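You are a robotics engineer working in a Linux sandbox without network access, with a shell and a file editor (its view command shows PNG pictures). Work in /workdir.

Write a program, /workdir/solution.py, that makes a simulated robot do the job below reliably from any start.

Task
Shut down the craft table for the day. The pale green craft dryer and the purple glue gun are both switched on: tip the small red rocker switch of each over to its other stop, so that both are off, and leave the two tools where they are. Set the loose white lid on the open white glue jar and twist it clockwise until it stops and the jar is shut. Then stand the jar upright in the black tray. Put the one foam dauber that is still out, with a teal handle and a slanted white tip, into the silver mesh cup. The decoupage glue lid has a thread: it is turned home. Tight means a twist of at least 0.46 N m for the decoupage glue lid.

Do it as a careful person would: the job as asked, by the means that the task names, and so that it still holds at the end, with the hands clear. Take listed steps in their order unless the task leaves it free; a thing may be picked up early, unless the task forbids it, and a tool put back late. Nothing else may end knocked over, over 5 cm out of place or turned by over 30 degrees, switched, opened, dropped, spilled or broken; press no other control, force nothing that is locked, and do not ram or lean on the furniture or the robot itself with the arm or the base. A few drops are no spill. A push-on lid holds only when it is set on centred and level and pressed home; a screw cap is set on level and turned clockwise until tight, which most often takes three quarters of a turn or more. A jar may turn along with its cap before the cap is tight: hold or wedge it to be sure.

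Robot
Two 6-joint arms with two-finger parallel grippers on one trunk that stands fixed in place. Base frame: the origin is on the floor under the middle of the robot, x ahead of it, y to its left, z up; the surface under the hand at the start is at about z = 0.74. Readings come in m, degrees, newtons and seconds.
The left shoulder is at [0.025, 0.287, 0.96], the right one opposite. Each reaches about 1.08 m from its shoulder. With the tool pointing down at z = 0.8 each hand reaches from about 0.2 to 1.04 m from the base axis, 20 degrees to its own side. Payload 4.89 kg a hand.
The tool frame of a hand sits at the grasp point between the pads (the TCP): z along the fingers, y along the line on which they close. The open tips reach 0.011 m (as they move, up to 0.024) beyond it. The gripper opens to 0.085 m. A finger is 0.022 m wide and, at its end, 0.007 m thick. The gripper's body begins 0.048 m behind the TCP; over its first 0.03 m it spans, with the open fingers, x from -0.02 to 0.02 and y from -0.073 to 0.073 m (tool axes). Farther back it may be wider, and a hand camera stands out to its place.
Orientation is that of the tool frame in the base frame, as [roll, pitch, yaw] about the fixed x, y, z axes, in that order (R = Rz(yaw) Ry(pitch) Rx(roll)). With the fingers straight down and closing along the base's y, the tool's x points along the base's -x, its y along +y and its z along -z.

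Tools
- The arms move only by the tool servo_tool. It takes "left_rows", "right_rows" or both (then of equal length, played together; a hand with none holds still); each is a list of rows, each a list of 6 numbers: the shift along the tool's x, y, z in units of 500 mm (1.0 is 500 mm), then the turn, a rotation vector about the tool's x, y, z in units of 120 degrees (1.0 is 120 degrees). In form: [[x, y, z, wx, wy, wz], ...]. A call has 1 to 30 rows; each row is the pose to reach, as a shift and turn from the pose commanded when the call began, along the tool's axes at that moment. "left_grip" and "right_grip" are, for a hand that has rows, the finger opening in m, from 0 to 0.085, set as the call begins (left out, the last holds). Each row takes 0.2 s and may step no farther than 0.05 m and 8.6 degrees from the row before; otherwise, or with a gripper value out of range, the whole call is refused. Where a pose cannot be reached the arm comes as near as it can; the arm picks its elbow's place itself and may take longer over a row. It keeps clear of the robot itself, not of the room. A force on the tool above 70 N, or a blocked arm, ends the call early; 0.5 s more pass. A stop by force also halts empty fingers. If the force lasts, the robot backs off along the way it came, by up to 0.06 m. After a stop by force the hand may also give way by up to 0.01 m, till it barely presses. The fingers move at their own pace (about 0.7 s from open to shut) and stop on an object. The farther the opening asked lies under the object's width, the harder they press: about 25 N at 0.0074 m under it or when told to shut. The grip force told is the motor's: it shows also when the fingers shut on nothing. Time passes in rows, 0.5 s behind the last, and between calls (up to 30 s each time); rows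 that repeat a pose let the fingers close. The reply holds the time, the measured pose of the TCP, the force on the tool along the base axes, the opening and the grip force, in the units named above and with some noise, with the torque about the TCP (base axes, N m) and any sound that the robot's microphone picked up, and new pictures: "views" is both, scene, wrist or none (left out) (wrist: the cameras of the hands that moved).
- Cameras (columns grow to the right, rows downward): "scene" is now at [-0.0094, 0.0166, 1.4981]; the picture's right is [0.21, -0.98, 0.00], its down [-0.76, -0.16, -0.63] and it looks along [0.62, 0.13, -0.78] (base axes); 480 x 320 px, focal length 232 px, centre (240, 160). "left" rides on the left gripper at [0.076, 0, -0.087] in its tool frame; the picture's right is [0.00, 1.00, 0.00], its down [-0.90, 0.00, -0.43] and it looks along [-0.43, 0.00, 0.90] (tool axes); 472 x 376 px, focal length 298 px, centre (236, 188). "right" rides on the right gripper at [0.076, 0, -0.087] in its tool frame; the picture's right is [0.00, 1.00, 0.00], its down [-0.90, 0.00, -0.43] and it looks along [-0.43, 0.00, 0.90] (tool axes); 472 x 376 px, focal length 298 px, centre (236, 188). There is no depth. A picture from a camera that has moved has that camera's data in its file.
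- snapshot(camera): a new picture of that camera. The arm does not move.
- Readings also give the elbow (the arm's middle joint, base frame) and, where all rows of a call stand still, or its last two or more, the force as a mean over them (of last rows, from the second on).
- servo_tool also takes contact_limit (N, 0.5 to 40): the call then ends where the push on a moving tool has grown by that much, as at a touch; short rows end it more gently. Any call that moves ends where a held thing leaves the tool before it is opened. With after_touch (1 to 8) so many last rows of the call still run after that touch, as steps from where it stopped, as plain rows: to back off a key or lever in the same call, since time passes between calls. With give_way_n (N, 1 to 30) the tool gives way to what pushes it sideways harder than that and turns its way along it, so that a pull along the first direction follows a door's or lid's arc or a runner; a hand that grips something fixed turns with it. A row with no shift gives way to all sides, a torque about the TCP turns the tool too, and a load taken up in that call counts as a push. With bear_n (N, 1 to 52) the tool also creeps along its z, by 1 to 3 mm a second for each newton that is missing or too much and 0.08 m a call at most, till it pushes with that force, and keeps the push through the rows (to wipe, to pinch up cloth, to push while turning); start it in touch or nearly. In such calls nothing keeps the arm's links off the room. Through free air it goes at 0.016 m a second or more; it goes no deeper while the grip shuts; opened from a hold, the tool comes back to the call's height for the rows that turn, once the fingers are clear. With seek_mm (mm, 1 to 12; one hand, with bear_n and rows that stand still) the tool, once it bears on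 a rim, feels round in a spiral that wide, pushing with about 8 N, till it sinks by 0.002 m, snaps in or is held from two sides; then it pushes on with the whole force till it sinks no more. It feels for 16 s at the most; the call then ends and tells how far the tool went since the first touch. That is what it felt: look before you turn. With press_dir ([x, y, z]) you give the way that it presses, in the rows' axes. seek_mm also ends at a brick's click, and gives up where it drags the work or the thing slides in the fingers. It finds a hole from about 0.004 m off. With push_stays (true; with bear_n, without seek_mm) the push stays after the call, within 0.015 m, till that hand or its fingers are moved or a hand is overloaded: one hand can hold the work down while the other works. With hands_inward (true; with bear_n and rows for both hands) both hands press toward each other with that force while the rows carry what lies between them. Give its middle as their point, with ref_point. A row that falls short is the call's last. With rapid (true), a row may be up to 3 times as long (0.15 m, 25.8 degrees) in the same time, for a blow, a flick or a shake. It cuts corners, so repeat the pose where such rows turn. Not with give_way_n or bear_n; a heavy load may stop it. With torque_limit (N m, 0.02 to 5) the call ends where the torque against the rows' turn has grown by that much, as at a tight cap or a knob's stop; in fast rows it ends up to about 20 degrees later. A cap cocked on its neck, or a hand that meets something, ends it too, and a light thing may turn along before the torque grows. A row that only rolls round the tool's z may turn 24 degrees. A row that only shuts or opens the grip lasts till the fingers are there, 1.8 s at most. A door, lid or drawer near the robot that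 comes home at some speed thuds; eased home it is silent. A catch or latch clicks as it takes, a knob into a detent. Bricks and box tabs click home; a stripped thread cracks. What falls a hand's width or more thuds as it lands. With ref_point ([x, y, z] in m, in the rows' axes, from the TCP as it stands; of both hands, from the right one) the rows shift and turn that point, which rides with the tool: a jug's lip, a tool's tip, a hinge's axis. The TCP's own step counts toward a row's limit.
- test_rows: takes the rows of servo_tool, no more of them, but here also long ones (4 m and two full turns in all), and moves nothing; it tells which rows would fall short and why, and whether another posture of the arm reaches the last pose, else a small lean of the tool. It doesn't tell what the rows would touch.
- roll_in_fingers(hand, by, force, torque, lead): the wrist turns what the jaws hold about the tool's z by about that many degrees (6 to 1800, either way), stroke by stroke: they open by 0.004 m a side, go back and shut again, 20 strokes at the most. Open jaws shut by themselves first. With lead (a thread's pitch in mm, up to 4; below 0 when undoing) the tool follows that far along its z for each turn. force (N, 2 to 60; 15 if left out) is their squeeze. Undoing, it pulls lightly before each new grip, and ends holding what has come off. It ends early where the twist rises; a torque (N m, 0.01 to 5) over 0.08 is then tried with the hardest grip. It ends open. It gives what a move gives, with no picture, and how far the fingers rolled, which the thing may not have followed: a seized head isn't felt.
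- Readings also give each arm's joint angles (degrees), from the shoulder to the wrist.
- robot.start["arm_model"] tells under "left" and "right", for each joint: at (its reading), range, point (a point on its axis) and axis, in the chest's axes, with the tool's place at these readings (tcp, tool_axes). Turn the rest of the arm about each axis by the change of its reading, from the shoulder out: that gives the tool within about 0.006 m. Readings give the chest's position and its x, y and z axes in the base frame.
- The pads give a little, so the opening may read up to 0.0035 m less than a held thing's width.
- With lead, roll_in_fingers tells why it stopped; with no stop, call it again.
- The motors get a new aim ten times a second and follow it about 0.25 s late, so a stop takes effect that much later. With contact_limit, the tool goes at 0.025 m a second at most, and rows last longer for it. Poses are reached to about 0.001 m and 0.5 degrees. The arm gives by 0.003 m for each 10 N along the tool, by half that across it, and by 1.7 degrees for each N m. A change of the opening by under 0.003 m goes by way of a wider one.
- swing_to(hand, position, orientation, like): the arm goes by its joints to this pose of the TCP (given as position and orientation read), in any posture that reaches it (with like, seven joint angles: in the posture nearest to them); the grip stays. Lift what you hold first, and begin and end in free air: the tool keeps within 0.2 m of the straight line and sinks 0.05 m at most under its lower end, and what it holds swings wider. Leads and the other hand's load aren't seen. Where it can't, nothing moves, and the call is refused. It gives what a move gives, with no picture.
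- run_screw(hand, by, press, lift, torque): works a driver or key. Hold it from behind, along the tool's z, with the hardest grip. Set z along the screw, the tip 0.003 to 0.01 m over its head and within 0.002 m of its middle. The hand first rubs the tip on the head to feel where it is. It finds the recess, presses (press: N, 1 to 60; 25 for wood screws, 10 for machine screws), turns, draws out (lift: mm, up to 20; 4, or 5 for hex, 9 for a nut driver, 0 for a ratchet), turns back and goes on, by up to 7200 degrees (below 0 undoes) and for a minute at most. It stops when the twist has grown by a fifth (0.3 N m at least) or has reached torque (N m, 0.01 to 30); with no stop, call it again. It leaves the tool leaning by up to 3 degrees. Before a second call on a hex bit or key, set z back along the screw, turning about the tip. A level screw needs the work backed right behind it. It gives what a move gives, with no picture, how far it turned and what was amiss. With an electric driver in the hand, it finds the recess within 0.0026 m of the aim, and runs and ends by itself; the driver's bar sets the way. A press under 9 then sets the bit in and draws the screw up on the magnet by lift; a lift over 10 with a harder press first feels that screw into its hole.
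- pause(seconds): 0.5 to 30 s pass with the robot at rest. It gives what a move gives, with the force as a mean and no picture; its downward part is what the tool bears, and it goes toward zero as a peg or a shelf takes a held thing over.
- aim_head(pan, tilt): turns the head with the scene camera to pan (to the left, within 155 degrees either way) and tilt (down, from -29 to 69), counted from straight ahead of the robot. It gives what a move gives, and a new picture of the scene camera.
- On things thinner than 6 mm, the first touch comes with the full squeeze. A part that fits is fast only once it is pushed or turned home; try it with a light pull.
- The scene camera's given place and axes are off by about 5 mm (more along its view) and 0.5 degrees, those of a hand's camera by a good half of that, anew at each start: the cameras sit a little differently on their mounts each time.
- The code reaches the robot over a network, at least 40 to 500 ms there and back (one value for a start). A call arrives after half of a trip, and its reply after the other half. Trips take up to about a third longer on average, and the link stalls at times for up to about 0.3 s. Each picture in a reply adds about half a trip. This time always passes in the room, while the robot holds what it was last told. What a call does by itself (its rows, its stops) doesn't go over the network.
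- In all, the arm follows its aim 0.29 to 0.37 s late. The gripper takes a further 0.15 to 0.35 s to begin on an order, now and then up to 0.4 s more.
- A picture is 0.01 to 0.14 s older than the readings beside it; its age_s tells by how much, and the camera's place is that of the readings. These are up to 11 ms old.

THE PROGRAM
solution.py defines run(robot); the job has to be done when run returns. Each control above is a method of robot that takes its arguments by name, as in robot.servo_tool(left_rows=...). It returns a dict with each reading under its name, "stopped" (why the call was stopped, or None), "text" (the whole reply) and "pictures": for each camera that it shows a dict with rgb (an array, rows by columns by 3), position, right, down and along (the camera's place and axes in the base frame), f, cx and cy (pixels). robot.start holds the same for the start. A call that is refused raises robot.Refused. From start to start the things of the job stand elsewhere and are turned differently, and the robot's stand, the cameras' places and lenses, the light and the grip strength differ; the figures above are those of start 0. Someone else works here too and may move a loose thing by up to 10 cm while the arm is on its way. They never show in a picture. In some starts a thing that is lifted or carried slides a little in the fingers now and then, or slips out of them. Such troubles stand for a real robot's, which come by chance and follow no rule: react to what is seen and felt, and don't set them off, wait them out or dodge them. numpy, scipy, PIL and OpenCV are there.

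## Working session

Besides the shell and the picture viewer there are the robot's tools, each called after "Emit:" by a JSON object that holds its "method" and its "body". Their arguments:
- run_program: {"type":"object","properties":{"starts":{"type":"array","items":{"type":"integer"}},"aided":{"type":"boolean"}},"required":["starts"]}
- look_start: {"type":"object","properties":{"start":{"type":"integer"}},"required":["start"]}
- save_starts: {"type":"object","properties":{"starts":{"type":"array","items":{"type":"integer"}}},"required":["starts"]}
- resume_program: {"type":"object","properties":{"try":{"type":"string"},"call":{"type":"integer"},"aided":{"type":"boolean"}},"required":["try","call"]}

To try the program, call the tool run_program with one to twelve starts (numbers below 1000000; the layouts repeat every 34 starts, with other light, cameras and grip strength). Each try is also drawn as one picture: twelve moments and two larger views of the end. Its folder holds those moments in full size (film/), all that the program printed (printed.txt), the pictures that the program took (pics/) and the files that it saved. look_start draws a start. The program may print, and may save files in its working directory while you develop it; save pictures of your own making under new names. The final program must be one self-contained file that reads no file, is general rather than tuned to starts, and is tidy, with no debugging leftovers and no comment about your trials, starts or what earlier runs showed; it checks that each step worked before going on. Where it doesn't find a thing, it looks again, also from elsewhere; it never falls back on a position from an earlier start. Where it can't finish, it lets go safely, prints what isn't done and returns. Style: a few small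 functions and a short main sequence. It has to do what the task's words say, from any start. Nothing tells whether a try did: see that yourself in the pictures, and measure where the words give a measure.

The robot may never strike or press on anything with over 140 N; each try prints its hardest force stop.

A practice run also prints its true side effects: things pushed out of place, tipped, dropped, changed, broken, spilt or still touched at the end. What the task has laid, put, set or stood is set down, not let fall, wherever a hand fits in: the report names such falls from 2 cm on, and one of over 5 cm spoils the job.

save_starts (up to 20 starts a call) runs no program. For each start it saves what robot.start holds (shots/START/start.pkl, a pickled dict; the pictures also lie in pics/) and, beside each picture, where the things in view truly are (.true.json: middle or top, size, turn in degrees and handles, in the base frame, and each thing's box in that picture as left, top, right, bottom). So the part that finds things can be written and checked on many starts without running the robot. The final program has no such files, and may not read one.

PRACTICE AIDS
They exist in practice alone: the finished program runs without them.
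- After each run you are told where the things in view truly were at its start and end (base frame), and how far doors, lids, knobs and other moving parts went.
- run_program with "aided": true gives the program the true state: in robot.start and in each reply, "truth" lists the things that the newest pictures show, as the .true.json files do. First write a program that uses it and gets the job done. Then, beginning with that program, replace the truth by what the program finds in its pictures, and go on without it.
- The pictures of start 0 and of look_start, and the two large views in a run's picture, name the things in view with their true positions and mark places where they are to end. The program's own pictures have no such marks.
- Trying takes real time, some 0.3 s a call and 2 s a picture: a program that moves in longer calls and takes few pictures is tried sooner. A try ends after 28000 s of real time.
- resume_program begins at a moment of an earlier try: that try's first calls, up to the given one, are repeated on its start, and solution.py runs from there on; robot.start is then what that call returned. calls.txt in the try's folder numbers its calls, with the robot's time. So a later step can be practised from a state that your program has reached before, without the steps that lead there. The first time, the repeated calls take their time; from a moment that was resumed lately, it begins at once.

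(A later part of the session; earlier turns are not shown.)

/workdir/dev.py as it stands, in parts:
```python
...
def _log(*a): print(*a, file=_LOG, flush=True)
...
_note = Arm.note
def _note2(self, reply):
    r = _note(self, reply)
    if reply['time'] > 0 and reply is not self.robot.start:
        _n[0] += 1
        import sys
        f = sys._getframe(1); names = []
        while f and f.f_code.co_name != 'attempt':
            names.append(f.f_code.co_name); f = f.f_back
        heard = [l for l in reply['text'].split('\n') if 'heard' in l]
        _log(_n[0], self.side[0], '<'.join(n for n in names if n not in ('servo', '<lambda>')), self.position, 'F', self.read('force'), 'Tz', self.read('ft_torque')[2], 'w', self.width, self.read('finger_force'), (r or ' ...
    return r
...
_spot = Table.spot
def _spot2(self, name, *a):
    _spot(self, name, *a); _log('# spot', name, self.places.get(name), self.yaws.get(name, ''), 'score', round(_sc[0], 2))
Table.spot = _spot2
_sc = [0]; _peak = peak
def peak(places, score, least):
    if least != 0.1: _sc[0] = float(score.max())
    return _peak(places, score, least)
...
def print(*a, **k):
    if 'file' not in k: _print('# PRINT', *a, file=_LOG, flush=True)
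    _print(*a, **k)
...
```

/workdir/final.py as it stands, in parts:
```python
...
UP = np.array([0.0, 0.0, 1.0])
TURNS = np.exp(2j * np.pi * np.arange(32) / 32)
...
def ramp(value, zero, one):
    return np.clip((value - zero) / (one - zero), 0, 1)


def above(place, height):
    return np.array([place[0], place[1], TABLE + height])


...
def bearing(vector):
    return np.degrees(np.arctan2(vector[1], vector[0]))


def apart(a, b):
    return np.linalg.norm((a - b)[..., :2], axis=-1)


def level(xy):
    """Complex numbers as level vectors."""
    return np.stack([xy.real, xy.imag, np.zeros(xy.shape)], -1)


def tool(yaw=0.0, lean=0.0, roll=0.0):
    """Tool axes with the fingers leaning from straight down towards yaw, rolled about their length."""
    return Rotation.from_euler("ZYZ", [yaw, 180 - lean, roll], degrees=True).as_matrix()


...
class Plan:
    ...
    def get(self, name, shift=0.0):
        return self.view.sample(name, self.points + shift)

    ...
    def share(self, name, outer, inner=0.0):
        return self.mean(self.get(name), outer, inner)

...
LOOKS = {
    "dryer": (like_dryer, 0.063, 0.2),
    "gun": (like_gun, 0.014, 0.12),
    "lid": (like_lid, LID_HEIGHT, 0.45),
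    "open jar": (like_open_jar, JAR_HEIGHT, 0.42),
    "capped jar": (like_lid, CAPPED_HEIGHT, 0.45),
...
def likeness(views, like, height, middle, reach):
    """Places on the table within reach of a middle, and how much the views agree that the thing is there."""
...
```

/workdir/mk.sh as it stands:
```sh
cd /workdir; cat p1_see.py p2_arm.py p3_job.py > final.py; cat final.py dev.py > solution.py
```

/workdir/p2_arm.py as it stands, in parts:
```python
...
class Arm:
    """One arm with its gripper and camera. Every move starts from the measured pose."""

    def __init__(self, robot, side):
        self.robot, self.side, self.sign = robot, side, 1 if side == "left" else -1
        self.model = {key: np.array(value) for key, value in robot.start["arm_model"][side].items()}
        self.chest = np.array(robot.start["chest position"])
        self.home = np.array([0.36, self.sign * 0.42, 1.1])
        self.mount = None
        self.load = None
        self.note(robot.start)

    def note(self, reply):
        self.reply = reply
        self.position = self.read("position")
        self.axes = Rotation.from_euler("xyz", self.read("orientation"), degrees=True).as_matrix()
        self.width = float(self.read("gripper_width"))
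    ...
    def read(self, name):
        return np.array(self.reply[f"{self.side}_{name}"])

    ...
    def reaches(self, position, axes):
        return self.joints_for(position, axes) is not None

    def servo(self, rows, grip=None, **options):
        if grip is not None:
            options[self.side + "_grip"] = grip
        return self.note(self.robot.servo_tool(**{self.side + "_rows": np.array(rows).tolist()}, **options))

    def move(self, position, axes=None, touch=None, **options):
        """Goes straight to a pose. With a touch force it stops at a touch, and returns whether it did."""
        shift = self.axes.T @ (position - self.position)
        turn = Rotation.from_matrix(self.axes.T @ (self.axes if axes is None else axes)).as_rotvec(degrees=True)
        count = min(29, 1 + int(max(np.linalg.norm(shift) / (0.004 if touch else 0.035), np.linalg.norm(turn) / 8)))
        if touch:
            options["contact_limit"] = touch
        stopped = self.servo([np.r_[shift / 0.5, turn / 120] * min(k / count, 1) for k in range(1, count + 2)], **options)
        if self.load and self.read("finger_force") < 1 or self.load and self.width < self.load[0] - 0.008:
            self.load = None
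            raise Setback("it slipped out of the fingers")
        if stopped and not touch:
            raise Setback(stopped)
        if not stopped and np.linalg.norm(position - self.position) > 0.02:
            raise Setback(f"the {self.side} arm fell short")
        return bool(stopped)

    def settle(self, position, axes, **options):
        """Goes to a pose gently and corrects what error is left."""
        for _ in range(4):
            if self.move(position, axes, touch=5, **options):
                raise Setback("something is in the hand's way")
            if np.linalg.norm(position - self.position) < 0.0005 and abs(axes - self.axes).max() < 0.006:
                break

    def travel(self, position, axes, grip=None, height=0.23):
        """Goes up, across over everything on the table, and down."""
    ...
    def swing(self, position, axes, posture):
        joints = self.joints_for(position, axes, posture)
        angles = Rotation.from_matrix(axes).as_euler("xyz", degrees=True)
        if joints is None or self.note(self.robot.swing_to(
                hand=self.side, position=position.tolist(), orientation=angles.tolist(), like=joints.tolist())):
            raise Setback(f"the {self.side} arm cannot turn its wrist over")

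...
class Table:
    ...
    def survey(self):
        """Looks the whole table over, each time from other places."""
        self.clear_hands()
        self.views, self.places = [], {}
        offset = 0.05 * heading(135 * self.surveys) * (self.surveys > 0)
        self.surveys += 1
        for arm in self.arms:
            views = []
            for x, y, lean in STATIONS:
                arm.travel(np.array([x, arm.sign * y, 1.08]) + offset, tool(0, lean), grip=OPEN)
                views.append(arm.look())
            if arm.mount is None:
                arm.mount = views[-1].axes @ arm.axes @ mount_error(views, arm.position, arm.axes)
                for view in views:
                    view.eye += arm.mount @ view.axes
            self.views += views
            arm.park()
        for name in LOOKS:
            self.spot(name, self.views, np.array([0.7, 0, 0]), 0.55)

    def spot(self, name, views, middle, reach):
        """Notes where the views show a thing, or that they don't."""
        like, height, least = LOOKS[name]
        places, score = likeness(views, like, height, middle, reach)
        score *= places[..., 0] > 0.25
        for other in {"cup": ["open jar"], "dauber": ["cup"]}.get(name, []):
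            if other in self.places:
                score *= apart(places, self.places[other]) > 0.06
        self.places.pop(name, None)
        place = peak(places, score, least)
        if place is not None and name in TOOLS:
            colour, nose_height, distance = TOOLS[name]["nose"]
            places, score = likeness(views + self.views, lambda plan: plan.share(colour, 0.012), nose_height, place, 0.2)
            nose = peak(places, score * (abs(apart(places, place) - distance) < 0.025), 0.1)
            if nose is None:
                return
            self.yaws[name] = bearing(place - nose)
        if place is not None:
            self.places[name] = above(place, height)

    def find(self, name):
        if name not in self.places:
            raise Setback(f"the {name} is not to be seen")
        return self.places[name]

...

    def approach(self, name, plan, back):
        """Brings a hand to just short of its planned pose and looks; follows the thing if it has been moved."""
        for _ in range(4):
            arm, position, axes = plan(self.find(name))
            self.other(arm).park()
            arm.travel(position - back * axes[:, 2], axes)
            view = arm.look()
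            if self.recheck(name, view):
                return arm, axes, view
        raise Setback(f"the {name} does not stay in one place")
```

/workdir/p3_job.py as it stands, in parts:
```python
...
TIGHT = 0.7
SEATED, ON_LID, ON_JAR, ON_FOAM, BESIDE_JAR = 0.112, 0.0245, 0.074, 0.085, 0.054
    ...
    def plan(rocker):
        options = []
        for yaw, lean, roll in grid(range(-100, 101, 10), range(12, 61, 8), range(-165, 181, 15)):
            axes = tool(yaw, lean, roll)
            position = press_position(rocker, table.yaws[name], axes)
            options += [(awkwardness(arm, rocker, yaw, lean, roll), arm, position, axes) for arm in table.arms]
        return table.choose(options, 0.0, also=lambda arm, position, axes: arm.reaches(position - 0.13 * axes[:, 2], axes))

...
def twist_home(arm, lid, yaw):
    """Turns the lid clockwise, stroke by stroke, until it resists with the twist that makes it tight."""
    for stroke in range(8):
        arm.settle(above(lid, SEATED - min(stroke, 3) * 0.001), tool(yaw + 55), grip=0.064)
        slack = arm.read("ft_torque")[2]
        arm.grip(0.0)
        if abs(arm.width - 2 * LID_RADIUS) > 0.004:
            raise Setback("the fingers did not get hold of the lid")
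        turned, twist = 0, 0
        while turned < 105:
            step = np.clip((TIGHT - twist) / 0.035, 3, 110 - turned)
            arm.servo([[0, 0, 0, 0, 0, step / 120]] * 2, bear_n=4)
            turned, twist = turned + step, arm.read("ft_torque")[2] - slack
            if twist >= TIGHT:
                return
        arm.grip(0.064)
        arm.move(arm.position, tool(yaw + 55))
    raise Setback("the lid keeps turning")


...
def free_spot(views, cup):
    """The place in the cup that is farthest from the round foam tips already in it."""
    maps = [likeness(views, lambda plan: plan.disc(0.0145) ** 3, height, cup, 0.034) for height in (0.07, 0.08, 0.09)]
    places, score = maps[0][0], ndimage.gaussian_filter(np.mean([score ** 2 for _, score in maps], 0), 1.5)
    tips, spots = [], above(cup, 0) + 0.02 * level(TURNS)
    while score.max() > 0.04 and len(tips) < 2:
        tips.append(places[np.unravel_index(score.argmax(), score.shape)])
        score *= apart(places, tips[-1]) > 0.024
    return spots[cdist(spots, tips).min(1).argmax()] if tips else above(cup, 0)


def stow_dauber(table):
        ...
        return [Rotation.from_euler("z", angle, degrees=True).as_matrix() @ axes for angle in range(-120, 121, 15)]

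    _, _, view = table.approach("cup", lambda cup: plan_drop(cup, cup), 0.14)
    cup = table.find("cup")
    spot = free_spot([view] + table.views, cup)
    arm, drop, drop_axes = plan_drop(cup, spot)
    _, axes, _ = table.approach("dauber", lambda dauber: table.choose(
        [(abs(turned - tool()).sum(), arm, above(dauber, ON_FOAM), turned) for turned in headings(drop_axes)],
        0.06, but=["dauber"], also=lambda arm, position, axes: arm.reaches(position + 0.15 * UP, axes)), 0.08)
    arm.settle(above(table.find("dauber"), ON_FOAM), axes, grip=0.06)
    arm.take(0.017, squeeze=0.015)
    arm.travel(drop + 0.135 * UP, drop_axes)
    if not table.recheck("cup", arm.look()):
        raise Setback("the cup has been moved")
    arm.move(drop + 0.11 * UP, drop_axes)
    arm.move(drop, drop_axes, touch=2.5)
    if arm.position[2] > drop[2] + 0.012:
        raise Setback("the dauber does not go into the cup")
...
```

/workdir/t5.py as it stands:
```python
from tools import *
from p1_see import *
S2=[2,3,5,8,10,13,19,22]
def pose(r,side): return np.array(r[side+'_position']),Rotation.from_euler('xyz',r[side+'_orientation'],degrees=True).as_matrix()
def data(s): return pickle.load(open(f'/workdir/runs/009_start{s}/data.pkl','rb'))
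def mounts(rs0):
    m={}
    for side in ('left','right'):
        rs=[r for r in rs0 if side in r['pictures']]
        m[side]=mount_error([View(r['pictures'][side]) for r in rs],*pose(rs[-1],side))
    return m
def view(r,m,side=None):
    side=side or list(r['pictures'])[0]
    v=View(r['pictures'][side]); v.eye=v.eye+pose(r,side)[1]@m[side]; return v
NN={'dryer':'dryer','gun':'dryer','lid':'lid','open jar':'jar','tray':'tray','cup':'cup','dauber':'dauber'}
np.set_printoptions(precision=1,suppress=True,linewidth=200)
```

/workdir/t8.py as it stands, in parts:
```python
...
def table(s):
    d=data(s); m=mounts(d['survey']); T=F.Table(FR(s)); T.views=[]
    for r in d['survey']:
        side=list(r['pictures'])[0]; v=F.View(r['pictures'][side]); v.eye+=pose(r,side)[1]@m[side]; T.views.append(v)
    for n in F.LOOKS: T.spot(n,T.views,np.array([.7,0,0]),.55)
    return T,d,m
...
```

Emit:
{"method": "run_program", "body": {"starts": [0]}}

```text
start 0: the program ran to its end; ended at 415 s after 190 calls; force stops 0; side effects: none; picture: runs/010_start0/film.png
truly, at the start (base frame, m): craft dryer switch middle [0.946, -0.226, 0.801], turned to 10.0 degrees (shut -10.0, open 10.0); glue gun switch middle [1.019, -0.005, 0.753], turned to 10.0 degrees (shut -10.0, open 10.0); decoupage glue jar middle [0.677, -0.19, 0.788], turned -31.0 degrees; black drip tray top [0.344, -0.127, 0.743], turned -135.0 degrees; chisel foam dauber middle [0.599, -0.122, 0.76], turned -133.0 degrees; mesh pen cup middle [0.868, 0.239, 0.792], turned -90.0 degrees; chisel foam dauber head middle [0.602, -0.12, 0.803]; masking tape roll middle [0.47, 0.15, 0.746], turned -90.0 degrees; house-shaped wooden box middle [0.693, 0.211, 0.758], turned -130.0 degrees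; red house plaque middle [0.689, 0.207, 0.749], turned -130.0 degrees; black drip tray middle [0.343, -0.126, 0.748], turned -135.0 degrees; black candle holder middle [0.788, 0.22, 0.799], turned -90.0 degrees; decoupage glue lid middle [0.66, -0.02, 0.747], turned -90.0 degrees; white h letter middle [0.76, -0.241, 0.743], turned -87.0 degrees; green o letter middle [0.76, -0.173, 0.743], turned -84.0 degrees; round foam dauber head middle [0.852, 0.228, 0.804]
truly, at the end (base frame, m): glue gun switch middle [1.019, -0.005, 0.753], turned to -10.0 degrees (shut -10.0, open 10.0); decoupage glue jar middle [0.343, -0.127, 0.792], turned -30.0 degrees; black drip tray top [0.344, -0.127, 0.743], turned -135.0 degrees; chisel foam dauber middle [0.893, 0.24, 0.764], turned -151.0 degrees; mesh pen cup middle [0.872, 0.24, 0.792], turned -88.0 degrees; decoupage glue lid middle [0.343, -0.127, 0.836], turned -79.0 degrees
truly, parts that move: craft dryer switch turns from -10 (shut) to 10 (open) degrees: 10 at the start, -10 to 10 on the way, -10 at the end; glue gun switch turns from -10 (shut) to 10 (open) degrees: 10 at the start, -10 to 10 on the way, -10 at the end; glue gun trigger turns from 0 (shut) to 16 (open) degrees: -0 at the start, -0 to -0 on the way, -0 at the end; glue stick in the gun slides from 0 (shut) to 48 (open) mm: 0 at the start, 0 to 0 on the way, 0 at the end
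All done.
```

```bash
cd /workdir
grep -v "survey\|travel<park\|travel<approach" runs/010_start0/log.txt | sed 's/  */ /g; s/stopped in row//; s/the force on the tool changed.*/TOUCH/; s/0\././g; s/<switch_off//; s/<tighten_lid//; s/<stow_[a-z]*//; s/<set_lid//' | cut -c1-150
```

```text
# spot dryer [ .9425 -.2254 .803 ] 6.21568499432116 score .73
# spot gun [ 1.0192 -.0052 .754 ] -1.3487315221331835 score .66
# spot lid [ .6603 -.0193 .755 ] score .96
# spot open jar [ .6782 -.1893 .836 ] score .66
# spot capped jar None score .4
# spot tray [ .3074 -.1138 .748 ] score .66
# spot cup [.8692 .2392 .843 ] score .59
# spot dauber [ .5992 -.1209 .766 ] score .47
# choose right [ .9552 -.2246 .8365] yaw/lean/roll 0 12 15 cpu 2.5
27 r look<approach [ .9291 -.2254 .9643] F [-.1 .6 . ] Tz -.01 w .0851 .1 
# spot dryer [ .9457 -.2264 .803 ] 5.173914964641513 score .59
# fit rocker [ .9462 -.2257 .803 ] 5.2 moved [.4777 .62 ]
28 r grip [ .9291 -.2254 .9644] F [ .8 .6 -.9] Tz .04 w .0 18.9 
29 r move [ .9414 -.2256 .9252] F [-.1 -.1 .1] Tz -.01 w .0 18.9 
30 r move<settle [ .9572 -.2254 .8368] F [-.2 -.3 -.4] Tz .02 w .0 18.5 
31 r move<settle [ .9592 -.2254 .8361] F [-1.4 -.8 . ] Tz .02 w .0 18.4 
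32 r move<settle [ .959 -.2252 .8373] F [ .3 . -.7] Tz .01 w .0 18.5 
33 r move<settle [ .9589 -.2243 .8362] F [ .5 -.2 .4] Tz -.02 w .0 19.2 
34 r move [ .9596 -.2252 .8283] F [-.9 -.2 1.7] Tz -.01 w .0 18.3  5 (right hand): TOUCH
35 r move [ .9598 -.2252 .8367] F [-1.1 .1 -.1] Tz .01 w .0 18.6 
36 r move [ .9286 -.226 .9641] F [ .5 -.6 .8] Tz -.01 w .0 18.3 
37 r look [ .9286 -.226 .9636] F [-.7 -.6 -.1] Tz .0 w .0 18.5 
# choose right [ 1.0166 -.0133 .7855] yaw/lean/roll 60 52 -60 cpu 7.2
43 r look<approach [ .9653 -.101 .8641] F [-.3 -.2 -1.1] Tz .0 w .0846 .1 
# spot gun [ 1.0197 -.0091 .754 ] -2.9130300702687193 score .6
# fit rocker [ 1.0191 -.004 .754 ] -2.9 moved [-.6465 5.134 ]
44 r grip [ .9651 -.1013 .8639] F [-.1 -.2 -.4] Tz -.01 w .0001 18.9 
45 r move [ .9809 -.074 .8407] F [ .8 -.9 .2] Tz -.03 w .0001 19.6 
46 r move<settle [ 1.0156 -.0129 .7855] F [ .4 .6 -.6] Tz .01 w .0001 19.0 
47 r move<settle [ 1.0176 -.0127 .785 ] F [ .8 .3 -.9] Tz .02 w .0001 19.5 
48 r move<settle [ 1.016 -.0118 .7854] F [ .1 -.9 .1] Tz .01 w .0001 19.8 
49 r move<settle [ 1.0165 -.0126 .7858] F [ .5 -.6 -.3] Tz .03 w .0001 19.9 
50 r move [ 1.0175 -.0114 .7769] F [-.1 .4 2.1] Tz -.03 w .0001 19.6  5 (right hand): TOUCH
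51 r move [ 1.0155 -.0128 .7852] F [-.7 .3 .3] Tz .02 w .0001 2.1 
52 r move [ .9651 -.102 .863 ] F [ . -.8 . ] Tz -.02 w .0001 19.2 
53 r look [ .965 -.1017 .863 ] F [.1 .1 .6] Tz -.03 w .0001 19.6 
# choose right [ .6603 -.0193 .7645] yaw/lean/roll 0 0 0 cpu .0
59 r look<approach [ .6597 -.0189 .8536] F [-.6 .2 -.5] Tz -.01 w .085 .0 
# spot lid [ .6601 -.0199 .755 ] score .84
# fit grey [ .6601 -.02 .755 ] .0 moved [-.0137 -.1048]
60 r move<settle [ .6607 -.0206 .7636] F [ .1 -.5 -.1] Tz .01 w .0703 .1 
61 r move<settle [ .6598 -.0192 .7653] F [-.3 1.3 .8] Tz -.02 w .0703 .0 
62 r move<settle [ .6598 -.0203 .7642] F [-.7 .6 .8] Tz -.01 w .0703 .0 
63 r move<settle [ .6608 -.02 .7642] F [-.2 -.7 .5] Tz -.01 w .0703 .0 
64 r grip<take [ .6608 -.02 .7642] F [-.1 -.2 .7] Tz .0 w .0507 24.4 
68 r look<approach [ .6783 -.1895 .9529] F [ .2 -.7 -.2] Tz .03 w .0507 25.0 
# spot open jar [ .676 -.189 .836] score .49
# fit grey [ .6775 -.1897 .836 ] .0 moved [ 1.4624 -.6648]
69 r move<settle<seat_lid [ .6769 -.1902 .8651] F [ .2 -.2 .4] Tz .01 w .0507 24.7 
70 r move<settle<seat_lid [ .6792 -.1898 .8654] F [.5 .3 .1] Tz .01 w .0507 24.6 
71 r move<settle<seat_lid [ .6776 -.1891 .8653] F [-.6 .4 .4] Tz -.01 w .0507 24.3 
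72 r move<settle<seat_lid [ .6788 -.1896 .8645] F [ . .1 -.3] Tz .03 w .0507 24.2 
73 r move<seat_lid [ .6782 -.1899 .8514] F [. .1 .9] Tz .01 w .0507 24.8  6 (right hand): TOUCH
74 r grip [ .6782 -.1898 .8514] F [-.4 -.4 . ] Tz -.01 w .0698 .0 
75 r move [ .678 -.1886 .9513] F [.4 1. 1.1] Tz -.03 w .0851 .0 
76 r look [ .6779 -.1886 .9511] F [ .6 .2 -.3] Tz -.01 w .0851 .0 
# spot capped jar [ .6788 -.1891 .841 ] score .6
# choose right [ .6788 -.1891 .794 ] yaw/lean/roll 50 78 180 cpu .0
79 r swing [ .622 -.2563 1.0428] F [-.4 -.7 -1. ] Tz -.01 w .0851 .1 
80 r move [ .623 -.2563 .893 ] F [-.3 .8 .4] Tz -.02 w .0851 .0 
81 r move<settle [ .6214 -.2565 .813 ] F [.5 . .4] Tz -.02 w .0851 .0 
82 r move<settle [ .6225 -.2572 .8122] F [ .2 -.5 -.4] Tz .0 w .0851 .0 
83 r move<settle [ .6223 -.2561 .8124] F [-.3 -.5 -.8] Tz .04 w .0851 .0 
84 r move<settle [ .6223 -.2563 .8133] F [.2 .5 1.2] Tz .0 w .0851 .0 
85 l move<travel [ .6747 -.1855 1.0393] F [ .8 -.2 -.7] Tz .03 w .0853 .1 
86 l move<travel [ .6776 -.1882 .9503] F [ .2 .6 -.4] Tz -.01 w .0853 .0 
87 l look [ .6776 -.1883 .9504] F [.2 . .9] Tz .01 w .0853 .2 
# spot capped jar [ .6788 -.1887 .841 ] score .84
# fit grey [ .6787 -.1891 .841 ] .0 moved [-.1891 -.4263]
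88 r move<settle [ .6794 -.1878 .7929] F [ . .5 -.5] Tz -.04 w .0851 .1 
89 r move<settle [ .6811 -.1874 .7931] F [ .1 .4 -.3] Tz -.06 w .0851 .1 
90 r move<settle [ .6809 -.1865 .7943] F [. . 1.2] Tz .01 w .0851 .1 
91 r move<settle [ .6806 -.1863 .7921] F [ .5 -.1 -.9] Tz -.04 w .0851 .0 
92 r grip [ .6806 -.1864 .792 ] F [ .2 -.1 -.1] Tz .02 w .0548 24.5 
93 l look [ .6776 -.1882 .9503] F [.4 .1 .4] Tz -.02 w .0853 .1 
# spot capped jar [ .6792 -.1899 .841 ] score .84
# fit grey [ .679 -.1895 .841 ] .0 moved [-.2481 .392 ]
94 l move [ .681 -.1884 .9112] F [.4 1. .4] Tz -.02 w .0853 .1 
95 l move<settle<twist_home [ .679 -.1895 .8514] F [ .5 -.1 -.3] Tz -.01 w .0643 .1 
96 l move<settle<twist_home [ .679 -.1893 .8519] F [ . -.5 -.6] Tz .01 w .0643 .0 
97 l grip<twist_home [ .6783 -.1894 .8525] F [-3.3 -.1 .6] Tz .03 w .0508 25.3 
98 l twist_home [ .6784 -.1895 .8523] F [-2.8 -.1 3.9] Tz .01 w .0508 25.1 
99 l twist_home [ .6782 -.1896 .8521] F [-2. .1 3.7] Tz .01 w .0508 25.3 
100 l twist_home [ .6787 -.1894 .8518] F [-4. .3 4.5] Tz .04 w .0508 25.0 
101 l twist_home [ .6787 -.1893 .8517] F [-3.5 -.4 5. ] Tz -.01 w .0508 24.4 
102 l twist_home [ .6786 -.1893 .8515] F [-2.3 -2. 5.2] Tz .09 w .0508 24.7 
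103 l twist_home [ .6786 -.1895 .8514] F [-.9 -.7 1.8] Tz .04 w .0508 24.5 
104 l grip<twist_home [ .6787 -.1891 .8498] F [ .6 .1 -.3] Tz .02 w .0645 .1 
105 l move<twist_home [ .6792 -.1887 .8503] F [ .1 .1 -.3] Tz .02 w .0645 .1 
106 l move<settle<twist_home [ .6786 -.19 .8503] F [-.7 -.7 .5] Tz .03 w .0645 .1 
107 l move<settle<twist_home [ .6781 -.189 .8518] F [-1.2 .2 -.1] Tz -.02 w .0645 .0 
108 l move<settle<twist_home [ .6795 -.19 .8507] F [-.8 1.3 .1] Tz .0 w .0645 .0 
109 l move<settle<twist_home [ .6794 -.1889 .8516] F [ .1 -.6 -.4] Tz -.02 w .0645 .1 
110 l grip<twist_home [ .6786 -.1891 .8521] F [-4. -.2 2. ] Tz .01 w .05 24.9 
111 l twist_home [ .6788 -.1892 .8519] F [-2.1 .9 4.1] Tz .02 w .05 24.8 
112 l twist_home [ .6788 -.1893 .8518] F [-3.9 .2 4.1] Tz .04 w .05 24.0 
113 l twist_home [ .6788 -.1895 .8516] F [-3.3 -.3 4.2] Tz .09 w .05 25.0 
114 l twist_home [ .6787 -.1896 .8515] F [-.5 .5 3.4] Tz .05 w .05 24.7 
115 l twist_home [ .6787 -.1896 .8514] F [-1.2 -.5 3.5] Tz .05 w .05 24.4 
116 l twist_home [ .6788 -.1898 .8513] F [-2.7 .1 4.1] Tz .08 w .05 24.8 
117 l grip<twist_home [ .6786 -.1899 .8512] F [ .4 -.2 -.1] Tz -.03 w .0645 .1 
118 l move<twist_home [ .6789 -.1892 .8488] F [ . -.2 .6] Tz .0 w .0645 .0 
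119 l move<settle<twist_home [ .6791 -.1894 .8501] F [ .3 -.2 .7] Tz -.01 w .0645 .1 
120 l grip<twist_home [ .6783 -.1894 .8501] F [-2.3 -.1 1.1] Tz -.01 w .05 24.6 
121 l twist_home [ .6784 -.1895 .8499] F [-3.5 .8 4.1] Tz .07 w .05 24.9 
122 l twist_home [ .6784 -.1894 .8498] F [-3.4 .6 3.3] Tz .02 w .05 24.7 
123 l twist_home [ .6785 -.1894 .8496] F [-3. -.7 4.2] Tz .03 w .05 24.7 
124 l twist_home [ .6783 -.1893 .8497] F [-1.2 -.7 2.8] Tz .05 w .05 24.9 
125 l twist_home [ .6783 -.1895 .8495] F [-1.1 -1.3 3.1] Tz .04 w .05 24.8 
126 l twist_home [ .6788 -.1897 .8494] F [-3.2 -.2 2.1] Tz .07 w .05 24.5 
127 l grip<twist_home [ .6785 -.1898 .8494] F [ .7 -.3 -.8] Tz -.02 w .064 .2 
128 l move<twist_home [ .6789 -.1887 .848 ] F [-.9 . .2] Tz .0 w .064 .0 
129 l move<settle<twist_home [ .6793 -.1899 .8492] F [ .5 -.7 -1.1] Tz .0 w .064 .0 
130 l move<settle<twist_home [ .6793 -.1899 .8492] F [ .1 .2 -.6] Tz .0 w .064 .0 
131 l move<settle<twist_home [ .678 -.189 .8491] F [.2 .2 .4] Tz .01 w .064 .1 
132 l move<settle<twist_home [ .6792 -.1897 .8486] F [.5 .6 .1] Tz .01 w .064 .1 
133 l grip<twist_home [ .6785 -.1896 .8488] F [-4.6 -.8 1.5] Tz .0 w .0509 24.8 
134 l twist_home [ .6789 -.1899 .8485] F [-4.7 -1.9 4.2] Tz .56 w .0509 24.6 
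135 l twist_home [ .679 -.1898 .8483] F [-4.6 -.8 3.6] Tz .41 w .0503 23.9 
136 l twist_home [ .6784 -.1907 .8485] F [-3.5 -4.7 2.8] Tz .72 w .0497 22.5 
137 l grip<park<clear_hands [ .6777 -.1912 .8484] F [-.1 .2 .1] Tz .02 w .0748 .0 
140 r grip<park<clear_hands [ .6805 -.1866 .7921] F [-1. .5 -.4] Tz -.01 w .0799 .1 
141 r move<park<clear_hands [ .6297 -.2455 .8088] F [-.2 -.6 .2] Tz .04 w .0799 .0 
142 r move<park<clear_hands [ .6291 -.2474 1.0404] F [ .1 .2 -.5] Tz .0 w .0799 .1 
143 r swing<park<clear_hands [ .3597 -.4201 1.1 ] F [ .6 .6 -.2] Tz .01 w .0799 .1 
# choose right [ .3074 -.1138 .814 ] yaw/lean/roll 0 0 0 cpu .0
146 r look<approach [ .3052 -.114 .9835] F [-.1 .3 -.3] Tz -.02 w .0852 .1 
# spot tray [ .3434 -.1249 .748 ] score .62
# choose right [ .3434 -.1249 .814 ] yaw/lean/roll -30 0 0 cpu .0
148 r look<approach [ .3449 -.1245 .9836] F [-.2 -.9 -.3] Tz .0 w .0852 .0 
# spot tray [ .3403 -.1247 .748 ] score .63
# fit black [ .3419 -.1269 .748 ] 137.5 moved [ 1.6043 -2.1964]
# choose right [ .6792 -.1899 .814 ] yaw/lean/roll 0 0 0 cpu .0
151 r look<approach [ .6796 -.1904 .9438] F [-.3 -.5 -.1] Tz -.01 w .0852 .0 
# spot capped jar [ .6772 -.1891 .841 ] score .57
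# fit grey [ .6763 -.1909 .841 ] .0 moved [-.9216 -1.8832]
152 r move<settle [ .6783 -.1907 .8134] F [ . -.1 -.5] Tz -.02 w .0796 .1 
153 r move<settle [ .6759 -.19 .8135] F [ .6 -.2 .3] Tz -.01 w .0796 .0 
154 r move<settle [ .6765 -.1911 .8144] F [1. .5 .2] Tz .03 w .0796 .1 
155 r grip<take [ .6766 -.1915 .8146] F [-.3 . -.2] Tz .03 w .0553 25.3 
156 r move [ .6764 -.1909 .9391] F [-.7 .2 -1.3] Tz .01 w .0553 25.1 
157 r move [ .3429 -.1294 .94 ] F [-.7 .1 -1.4] Tz -.03 w .0553 24.4 
158 r look [ .3431 -.1293 .94 ] F [ .6 -.5 -2. ] Tz -.04 w .0553 24.9 
159 r move<settle [ .3403 -.1257 .8379] F [ .7 -.5 -1.7] Tz -.03 w .0553 24.6 
160 r move<settle [ .3417 -.1267 .8392] F [ .1 1.3 -1.6] Tz .02 w .0553 25.0 
161 r move<settle [ .3429 -.1263 .8388] F [-.1 -.6 -1.6] Tz -.01 w .0553 24.7 
162 r move<settle [ .342 -.1277 .8391] F [-1. -.5 -1.9] Tz .03 w .0553 24.6 
163 r move [ .3416 -.127 .8187] F [ .5 -.4 .8] Tz .0 w .0553 24.8  8 (right hand): TOUCH
164 r grip [ .3415 -.127 .8187] F [ .1 .7 -.6] Tz -.04 w .0799 .0 
165 r move [ .3423 -.1259 .9805] F [.8 .3 .1] Tz .01 w .0799 .0 
166 r look [ .3423 -.1259 .9805] F [ .9 -.2 -.4] Tz -.03 w .0799 .0 
# spot capped jar [ .3441 -.1275 .841 ] score .58
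# choose left [.8692 .2392 .829 ] yaw/lean/roll -10 0 0 cpu .3
171 l look<approach [.8688 .2385 .9692] F [ .2 .6 -.7] Tz .0 w .0845 .1 
# spot cup [.8696 .2388 .843 ] score .75
# choose left [.8893 .2349 .829 ] yaw/lean/roll -20 0 0 cpu .2
# choose left [ .5992 -.1209 .825 ] yaw/lean/roll -5 0 0 cpu .0
174 l look<approach [ .6012 -.1215 .9062] F [-1.1 -.1 -.2] Tz .01 w .0845 .0 
# spot dauber [ .6013 -.1218 .766 ] score .14
175 l move<settle [ .6003 -.1216 .825 ] F [ . -.4 . ] Tz .03 w .0598 .1 
176 l move<settle [ .6002 -.1216 .8253] F [-.1 .6 .3] Tz .01 w .0598 .0 
177 l move<settle [ .6015 -.1223 .824 ] F [-.4 -1.2 -.2] Tz -.04 w .0598 .1 
178 l move<settle [ .6013 -.1213 .825 ] F [-.3 .1 -.6] Tz -.01 w .0598 .0 
179 l grip<take [ .6012 -.1213 .8254] F [-.5 .2 .3] Tz -.02 w .0163 4.9 
180 l move<travel [ .6009 -.1212 .9709] F [-.1 .3 -.4] Tz .01 w .0163 4.6 
181 l move<travel [.8922 .2335 .9717] F [-1.1 -.3 .1] Tz .01 w .0163 4.9 
182 l move<travel [.8889 .2348 .9641] F [.3 .1 . ] Tz .01 w .0163 5.3 
183 l look [.8889 .2348 .964 ] F [-.2 .5 -.8] Tz -.01 w .0163 4.5 
# spot cup [.868 .2385 .843 ] score .52
184 l move [.8884 .2356 .9386] F [-.5 -.1 .6] Tz .02 w .0163 5.8 
185 l move [.8896 .2339 .8293] F [ .4 -.3 .7] Tz .02 w .0163 5.3 
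186 l grip [.8895 .2339 .8288] F [ . -.7 .1] Tz -.01 w .0364 .0 
187 l move [.8903 .2349 .9683] F [ .4 -.5 .3] Tz -.03 w .0364 .0 
188 l look [.8903 .2349 .9681] F [-.8 -.7 -.3] Tz -.01 w .0364 .1 
# spot dauber None score .0
# PRINT All done.
```

View /workdir/runs/010_start0/film.png

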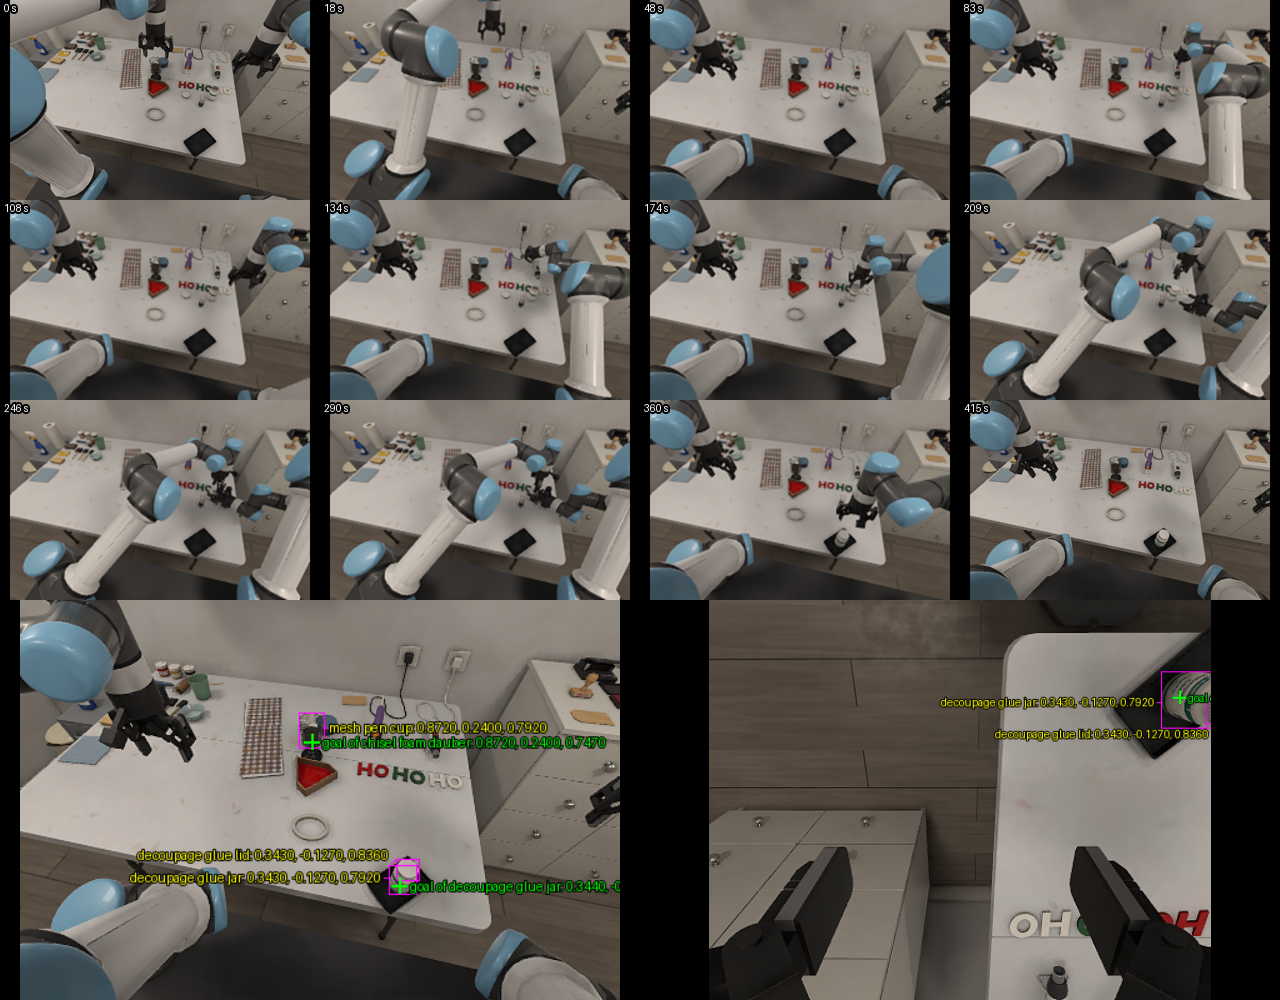

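```bash
cd /workdir && cat > ed.py <<'E'
def sub(f,*pairs):
    s=open('/workdir/'+f).read()
    for a,b in zip(pairs[::2],pairs[1::2]):
        assert s.count(a)==1,(f,s.count(a),a)
        s=s.replace(a,b)
    open('/workdir/'+f,'w').write(s)
E
python3 - <<'E'
from ed import sub
sub('p2_arm.py',
'''    """One arm with its gripper and camera. Every move starts from the measured pose."""''','''    """One arm with its gripper and camera."""''',
'''        self.note(robot.start)

    def note(self, reply):
        self.reply = reply
        self.position = self.read("position")
''','''        self.note(robot.start, np.zeros(3))

    def note(self, reply, aim):
        """Takes in a reply. The aim, from which the next rows count, is eased towards the measured place."""
        self.reply = reply
        self.position = self.read("position")
        self.aim = aim + (self.position - aim) * ramp(np.linalg.norm(self.position - aim), 0.0005, 0.003)
''',
'''    def servo(self, rows, grip=None, **options):
        if grip is not None:
            options[self.side + "_grip"] = grip
        return self.note(self.robot.servo_tool(**{self.side + "_rows": np.array(rows).tolist()}, **options))
''','''    def servo(self, rows, grip=None, **options):
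        if grip is not None:
            options[self.side + "_grip"] = grip
        aim = self.aim + self.axes @ rows[-1][:3] * 0.5
        return self.note(self.robot.servo_tool(**{self.side + "_rows": np.array(rows).tolist()}, **options), aim)
''',
'shift = self.axes.T @ (position - self.position)','shift = self.axes.T @ (position - self.aim)',
'''        for _ in range(4):
            if self.move(position, axes, touch=5''','''        for _ in range(3):
            if self.move(position, axes, touch=5''',
'< 0.0005 and abs(axes - self.axes).max() < 0.006','< 0.001 and abs(axes - self.axes).max() < 0.012',
'like=joints.tolist())):','like=joints.tolist()), position):',
'''        for name in LOOKS:
            self.spot(name, self.views, np.array([0.7, 0, 0]), 0.55)

    def spot(self, name, views, middle, reach):
        """Notes where the views show a thing, or that they don't."""
        like, height, least = LOOKS[name]
        places, score = likeness(views, like, height, middle, reach)
        score *= places[..., 0] > 0.25
''','''        scores = {name: self.spot(name, self.views, np.array([0.7, 0, 0]), 0.55) for name in LOOKS}
        self.places.pop(min(["open jar", "capped jar"], key=scores.get), None)

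    def spot(self, name, views, middle, reach):
        """Notes where the views show a thing, or that they don't, and returns its likeness."""
        like, height, least = LOOKS[name]
        places, score = likeness(views, like, height, middle, reach)
        score *= places[..., 0] > 0.25
        if name in self.places and (score * (apart(places, self.places[name]) < 0.012)).max() > 0.6 * score.max():
            score, least = score * (apart(places, self.places[name]) < 0.04), 0.6 * least
''',
'''            places, score = likeness(views + self.views, lambda plan: plan.share(colour, 0.012), nose_height, place, 0.2)
            nose = peak(places, score * (abs(apart(places, place) - distance) < 0.025), 0.1)
            if nose is None:
                return
            self.yaws[name] = bearing(place - nose)
        if place is not None:
            self.places[name] = above(place, height)
''','''            places, share = likeness(views + self.views, lambda plan: plan.share(colour, 0.012), nose_height, place, 0.2)
            nose = peak(places, share * (abs(apart(places, place) - distance) < 0.025), 0.1)
            if nose is None:
                return 0.0
            self.yaws[name] = bearing(place - nose)
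        if place is not None:
            self.places[name] = above(place, height)
        return score.max()
''',
'def approach(self, name, plan, back):','def approach(self, name, plan, back, aside=0.0):',
'arm.travel(position - back * axes[:, 2], axes)','arm.travel(position + axes @ [aside, 0, -back], axes)')
sub('p3_job.py',
'0.02 * level(TURNS)','0.019 * level(TURNS)',
'''arm.reaches(position + 0.15 * UP, axes)), 0.08)
''','''arm.reaches(position + 0.15 * UP, axes)), 0.07, 0.06)
    arm.move(above(table.find("dauber"), ON_FOAM) - 0.055 * axes[:, 2], axes)
''',
'''        turned, twist = 0, 0
''','''        turned, twist, most = 0, 0, 0
''',
'''            if twist >= TIGHT:
                return
''','''            most = max(most, twist)
            if twist >= TIGHT:
                return
        if most >= 0.85 * TIGHT:
            return
''',
'arm.servo([[0, 0, 0, 0, 0, step / 120]] * 2, bear_n=4)','arm.servo(np.array([[0, 0, 0, 0, 0, step / 120]] * 2), bear_n=4)',
'arm.move(arm.position, tool(yaw + 55))','arm.move(arm.aim, tool(yaw + 55))')
sub('dev.py','def _note2(self, reply):\n    r = _note(self, reply)','def _note2(self, reply, aim):\n    r = _note(self, reply, aim)',
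"(r or '')[:110], *heard)","*heard, (r or '')[:150])",
"    _spot(self, name, *a); _log('# spot', name, self.places.get(name), self.yaws.get(name, ''), 'score', round(_sc[0], 2))","    r = _spot(self, name, *a); _log('# spot', name, self.places.get(name), round(self.yaws.get(name, 0)) or '', 'score', round(float(r), 2)); return r")
E
sh mk.sh; cat > lg.sh <<'E'
# usage: lg.sh run_dir [from] [to]
grep -v "survey" /workdir/runs/$1/log.txt | awk -v a=${2:-0} -v b=${3:-9999} '$1!="#"{n=$1} n>=a&&n<=b' | sed 's/  */ /g; s/stopped in row//; s/the force on the tool changed.*/TOUCH/; s/\b0\././g; s/<switch_off//; s/<tighten_lid//; s/<stow_[a-z]*//; s/<set_lid//' | cut -c1-${4:-170}
E
cat > sm.py <<'E'
import sys,glob,re
for d in sorted(glob.glob(f'/workdir/runs/{sys.argv[1]}*'),key=lambda d:int(d.split('start')[1])):
    L=open(d+'/log.txt').read().split('\n'); sc={}; n=0; pr=[]
    for l in L:
        if l and l[0]!='#': n=int(l.split()[0])
        m=re.match(r'# spot (\w+( jar)?) (None|\[.*\]).* score (\S+)',l)
        if m and m[3]!='None': sc.setdefault(m[1],[]).append(float(m[4]))
        if 'PRINT' in l: pr.append(f'{n}:'+l[8:90])
    seat=sum('move<seat_lid' in l and 'stopped' in l for l in L)
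    tw=[float(l.split('Tz')[1].split()[0]) for l in L if re.match(r'\d+ . twist_home',l)]
    print(d.split('start')[1],' '.join(f'{k[:3]}{min(v):.2f}' for k,v in sc.items()).replace('0.','.'),'seat',seat,'tw',len(tw),tw[-3:],'clicks',sum('heard' in l and 'click' in l for l in L),pr)
E
```

```text
(no output)
```

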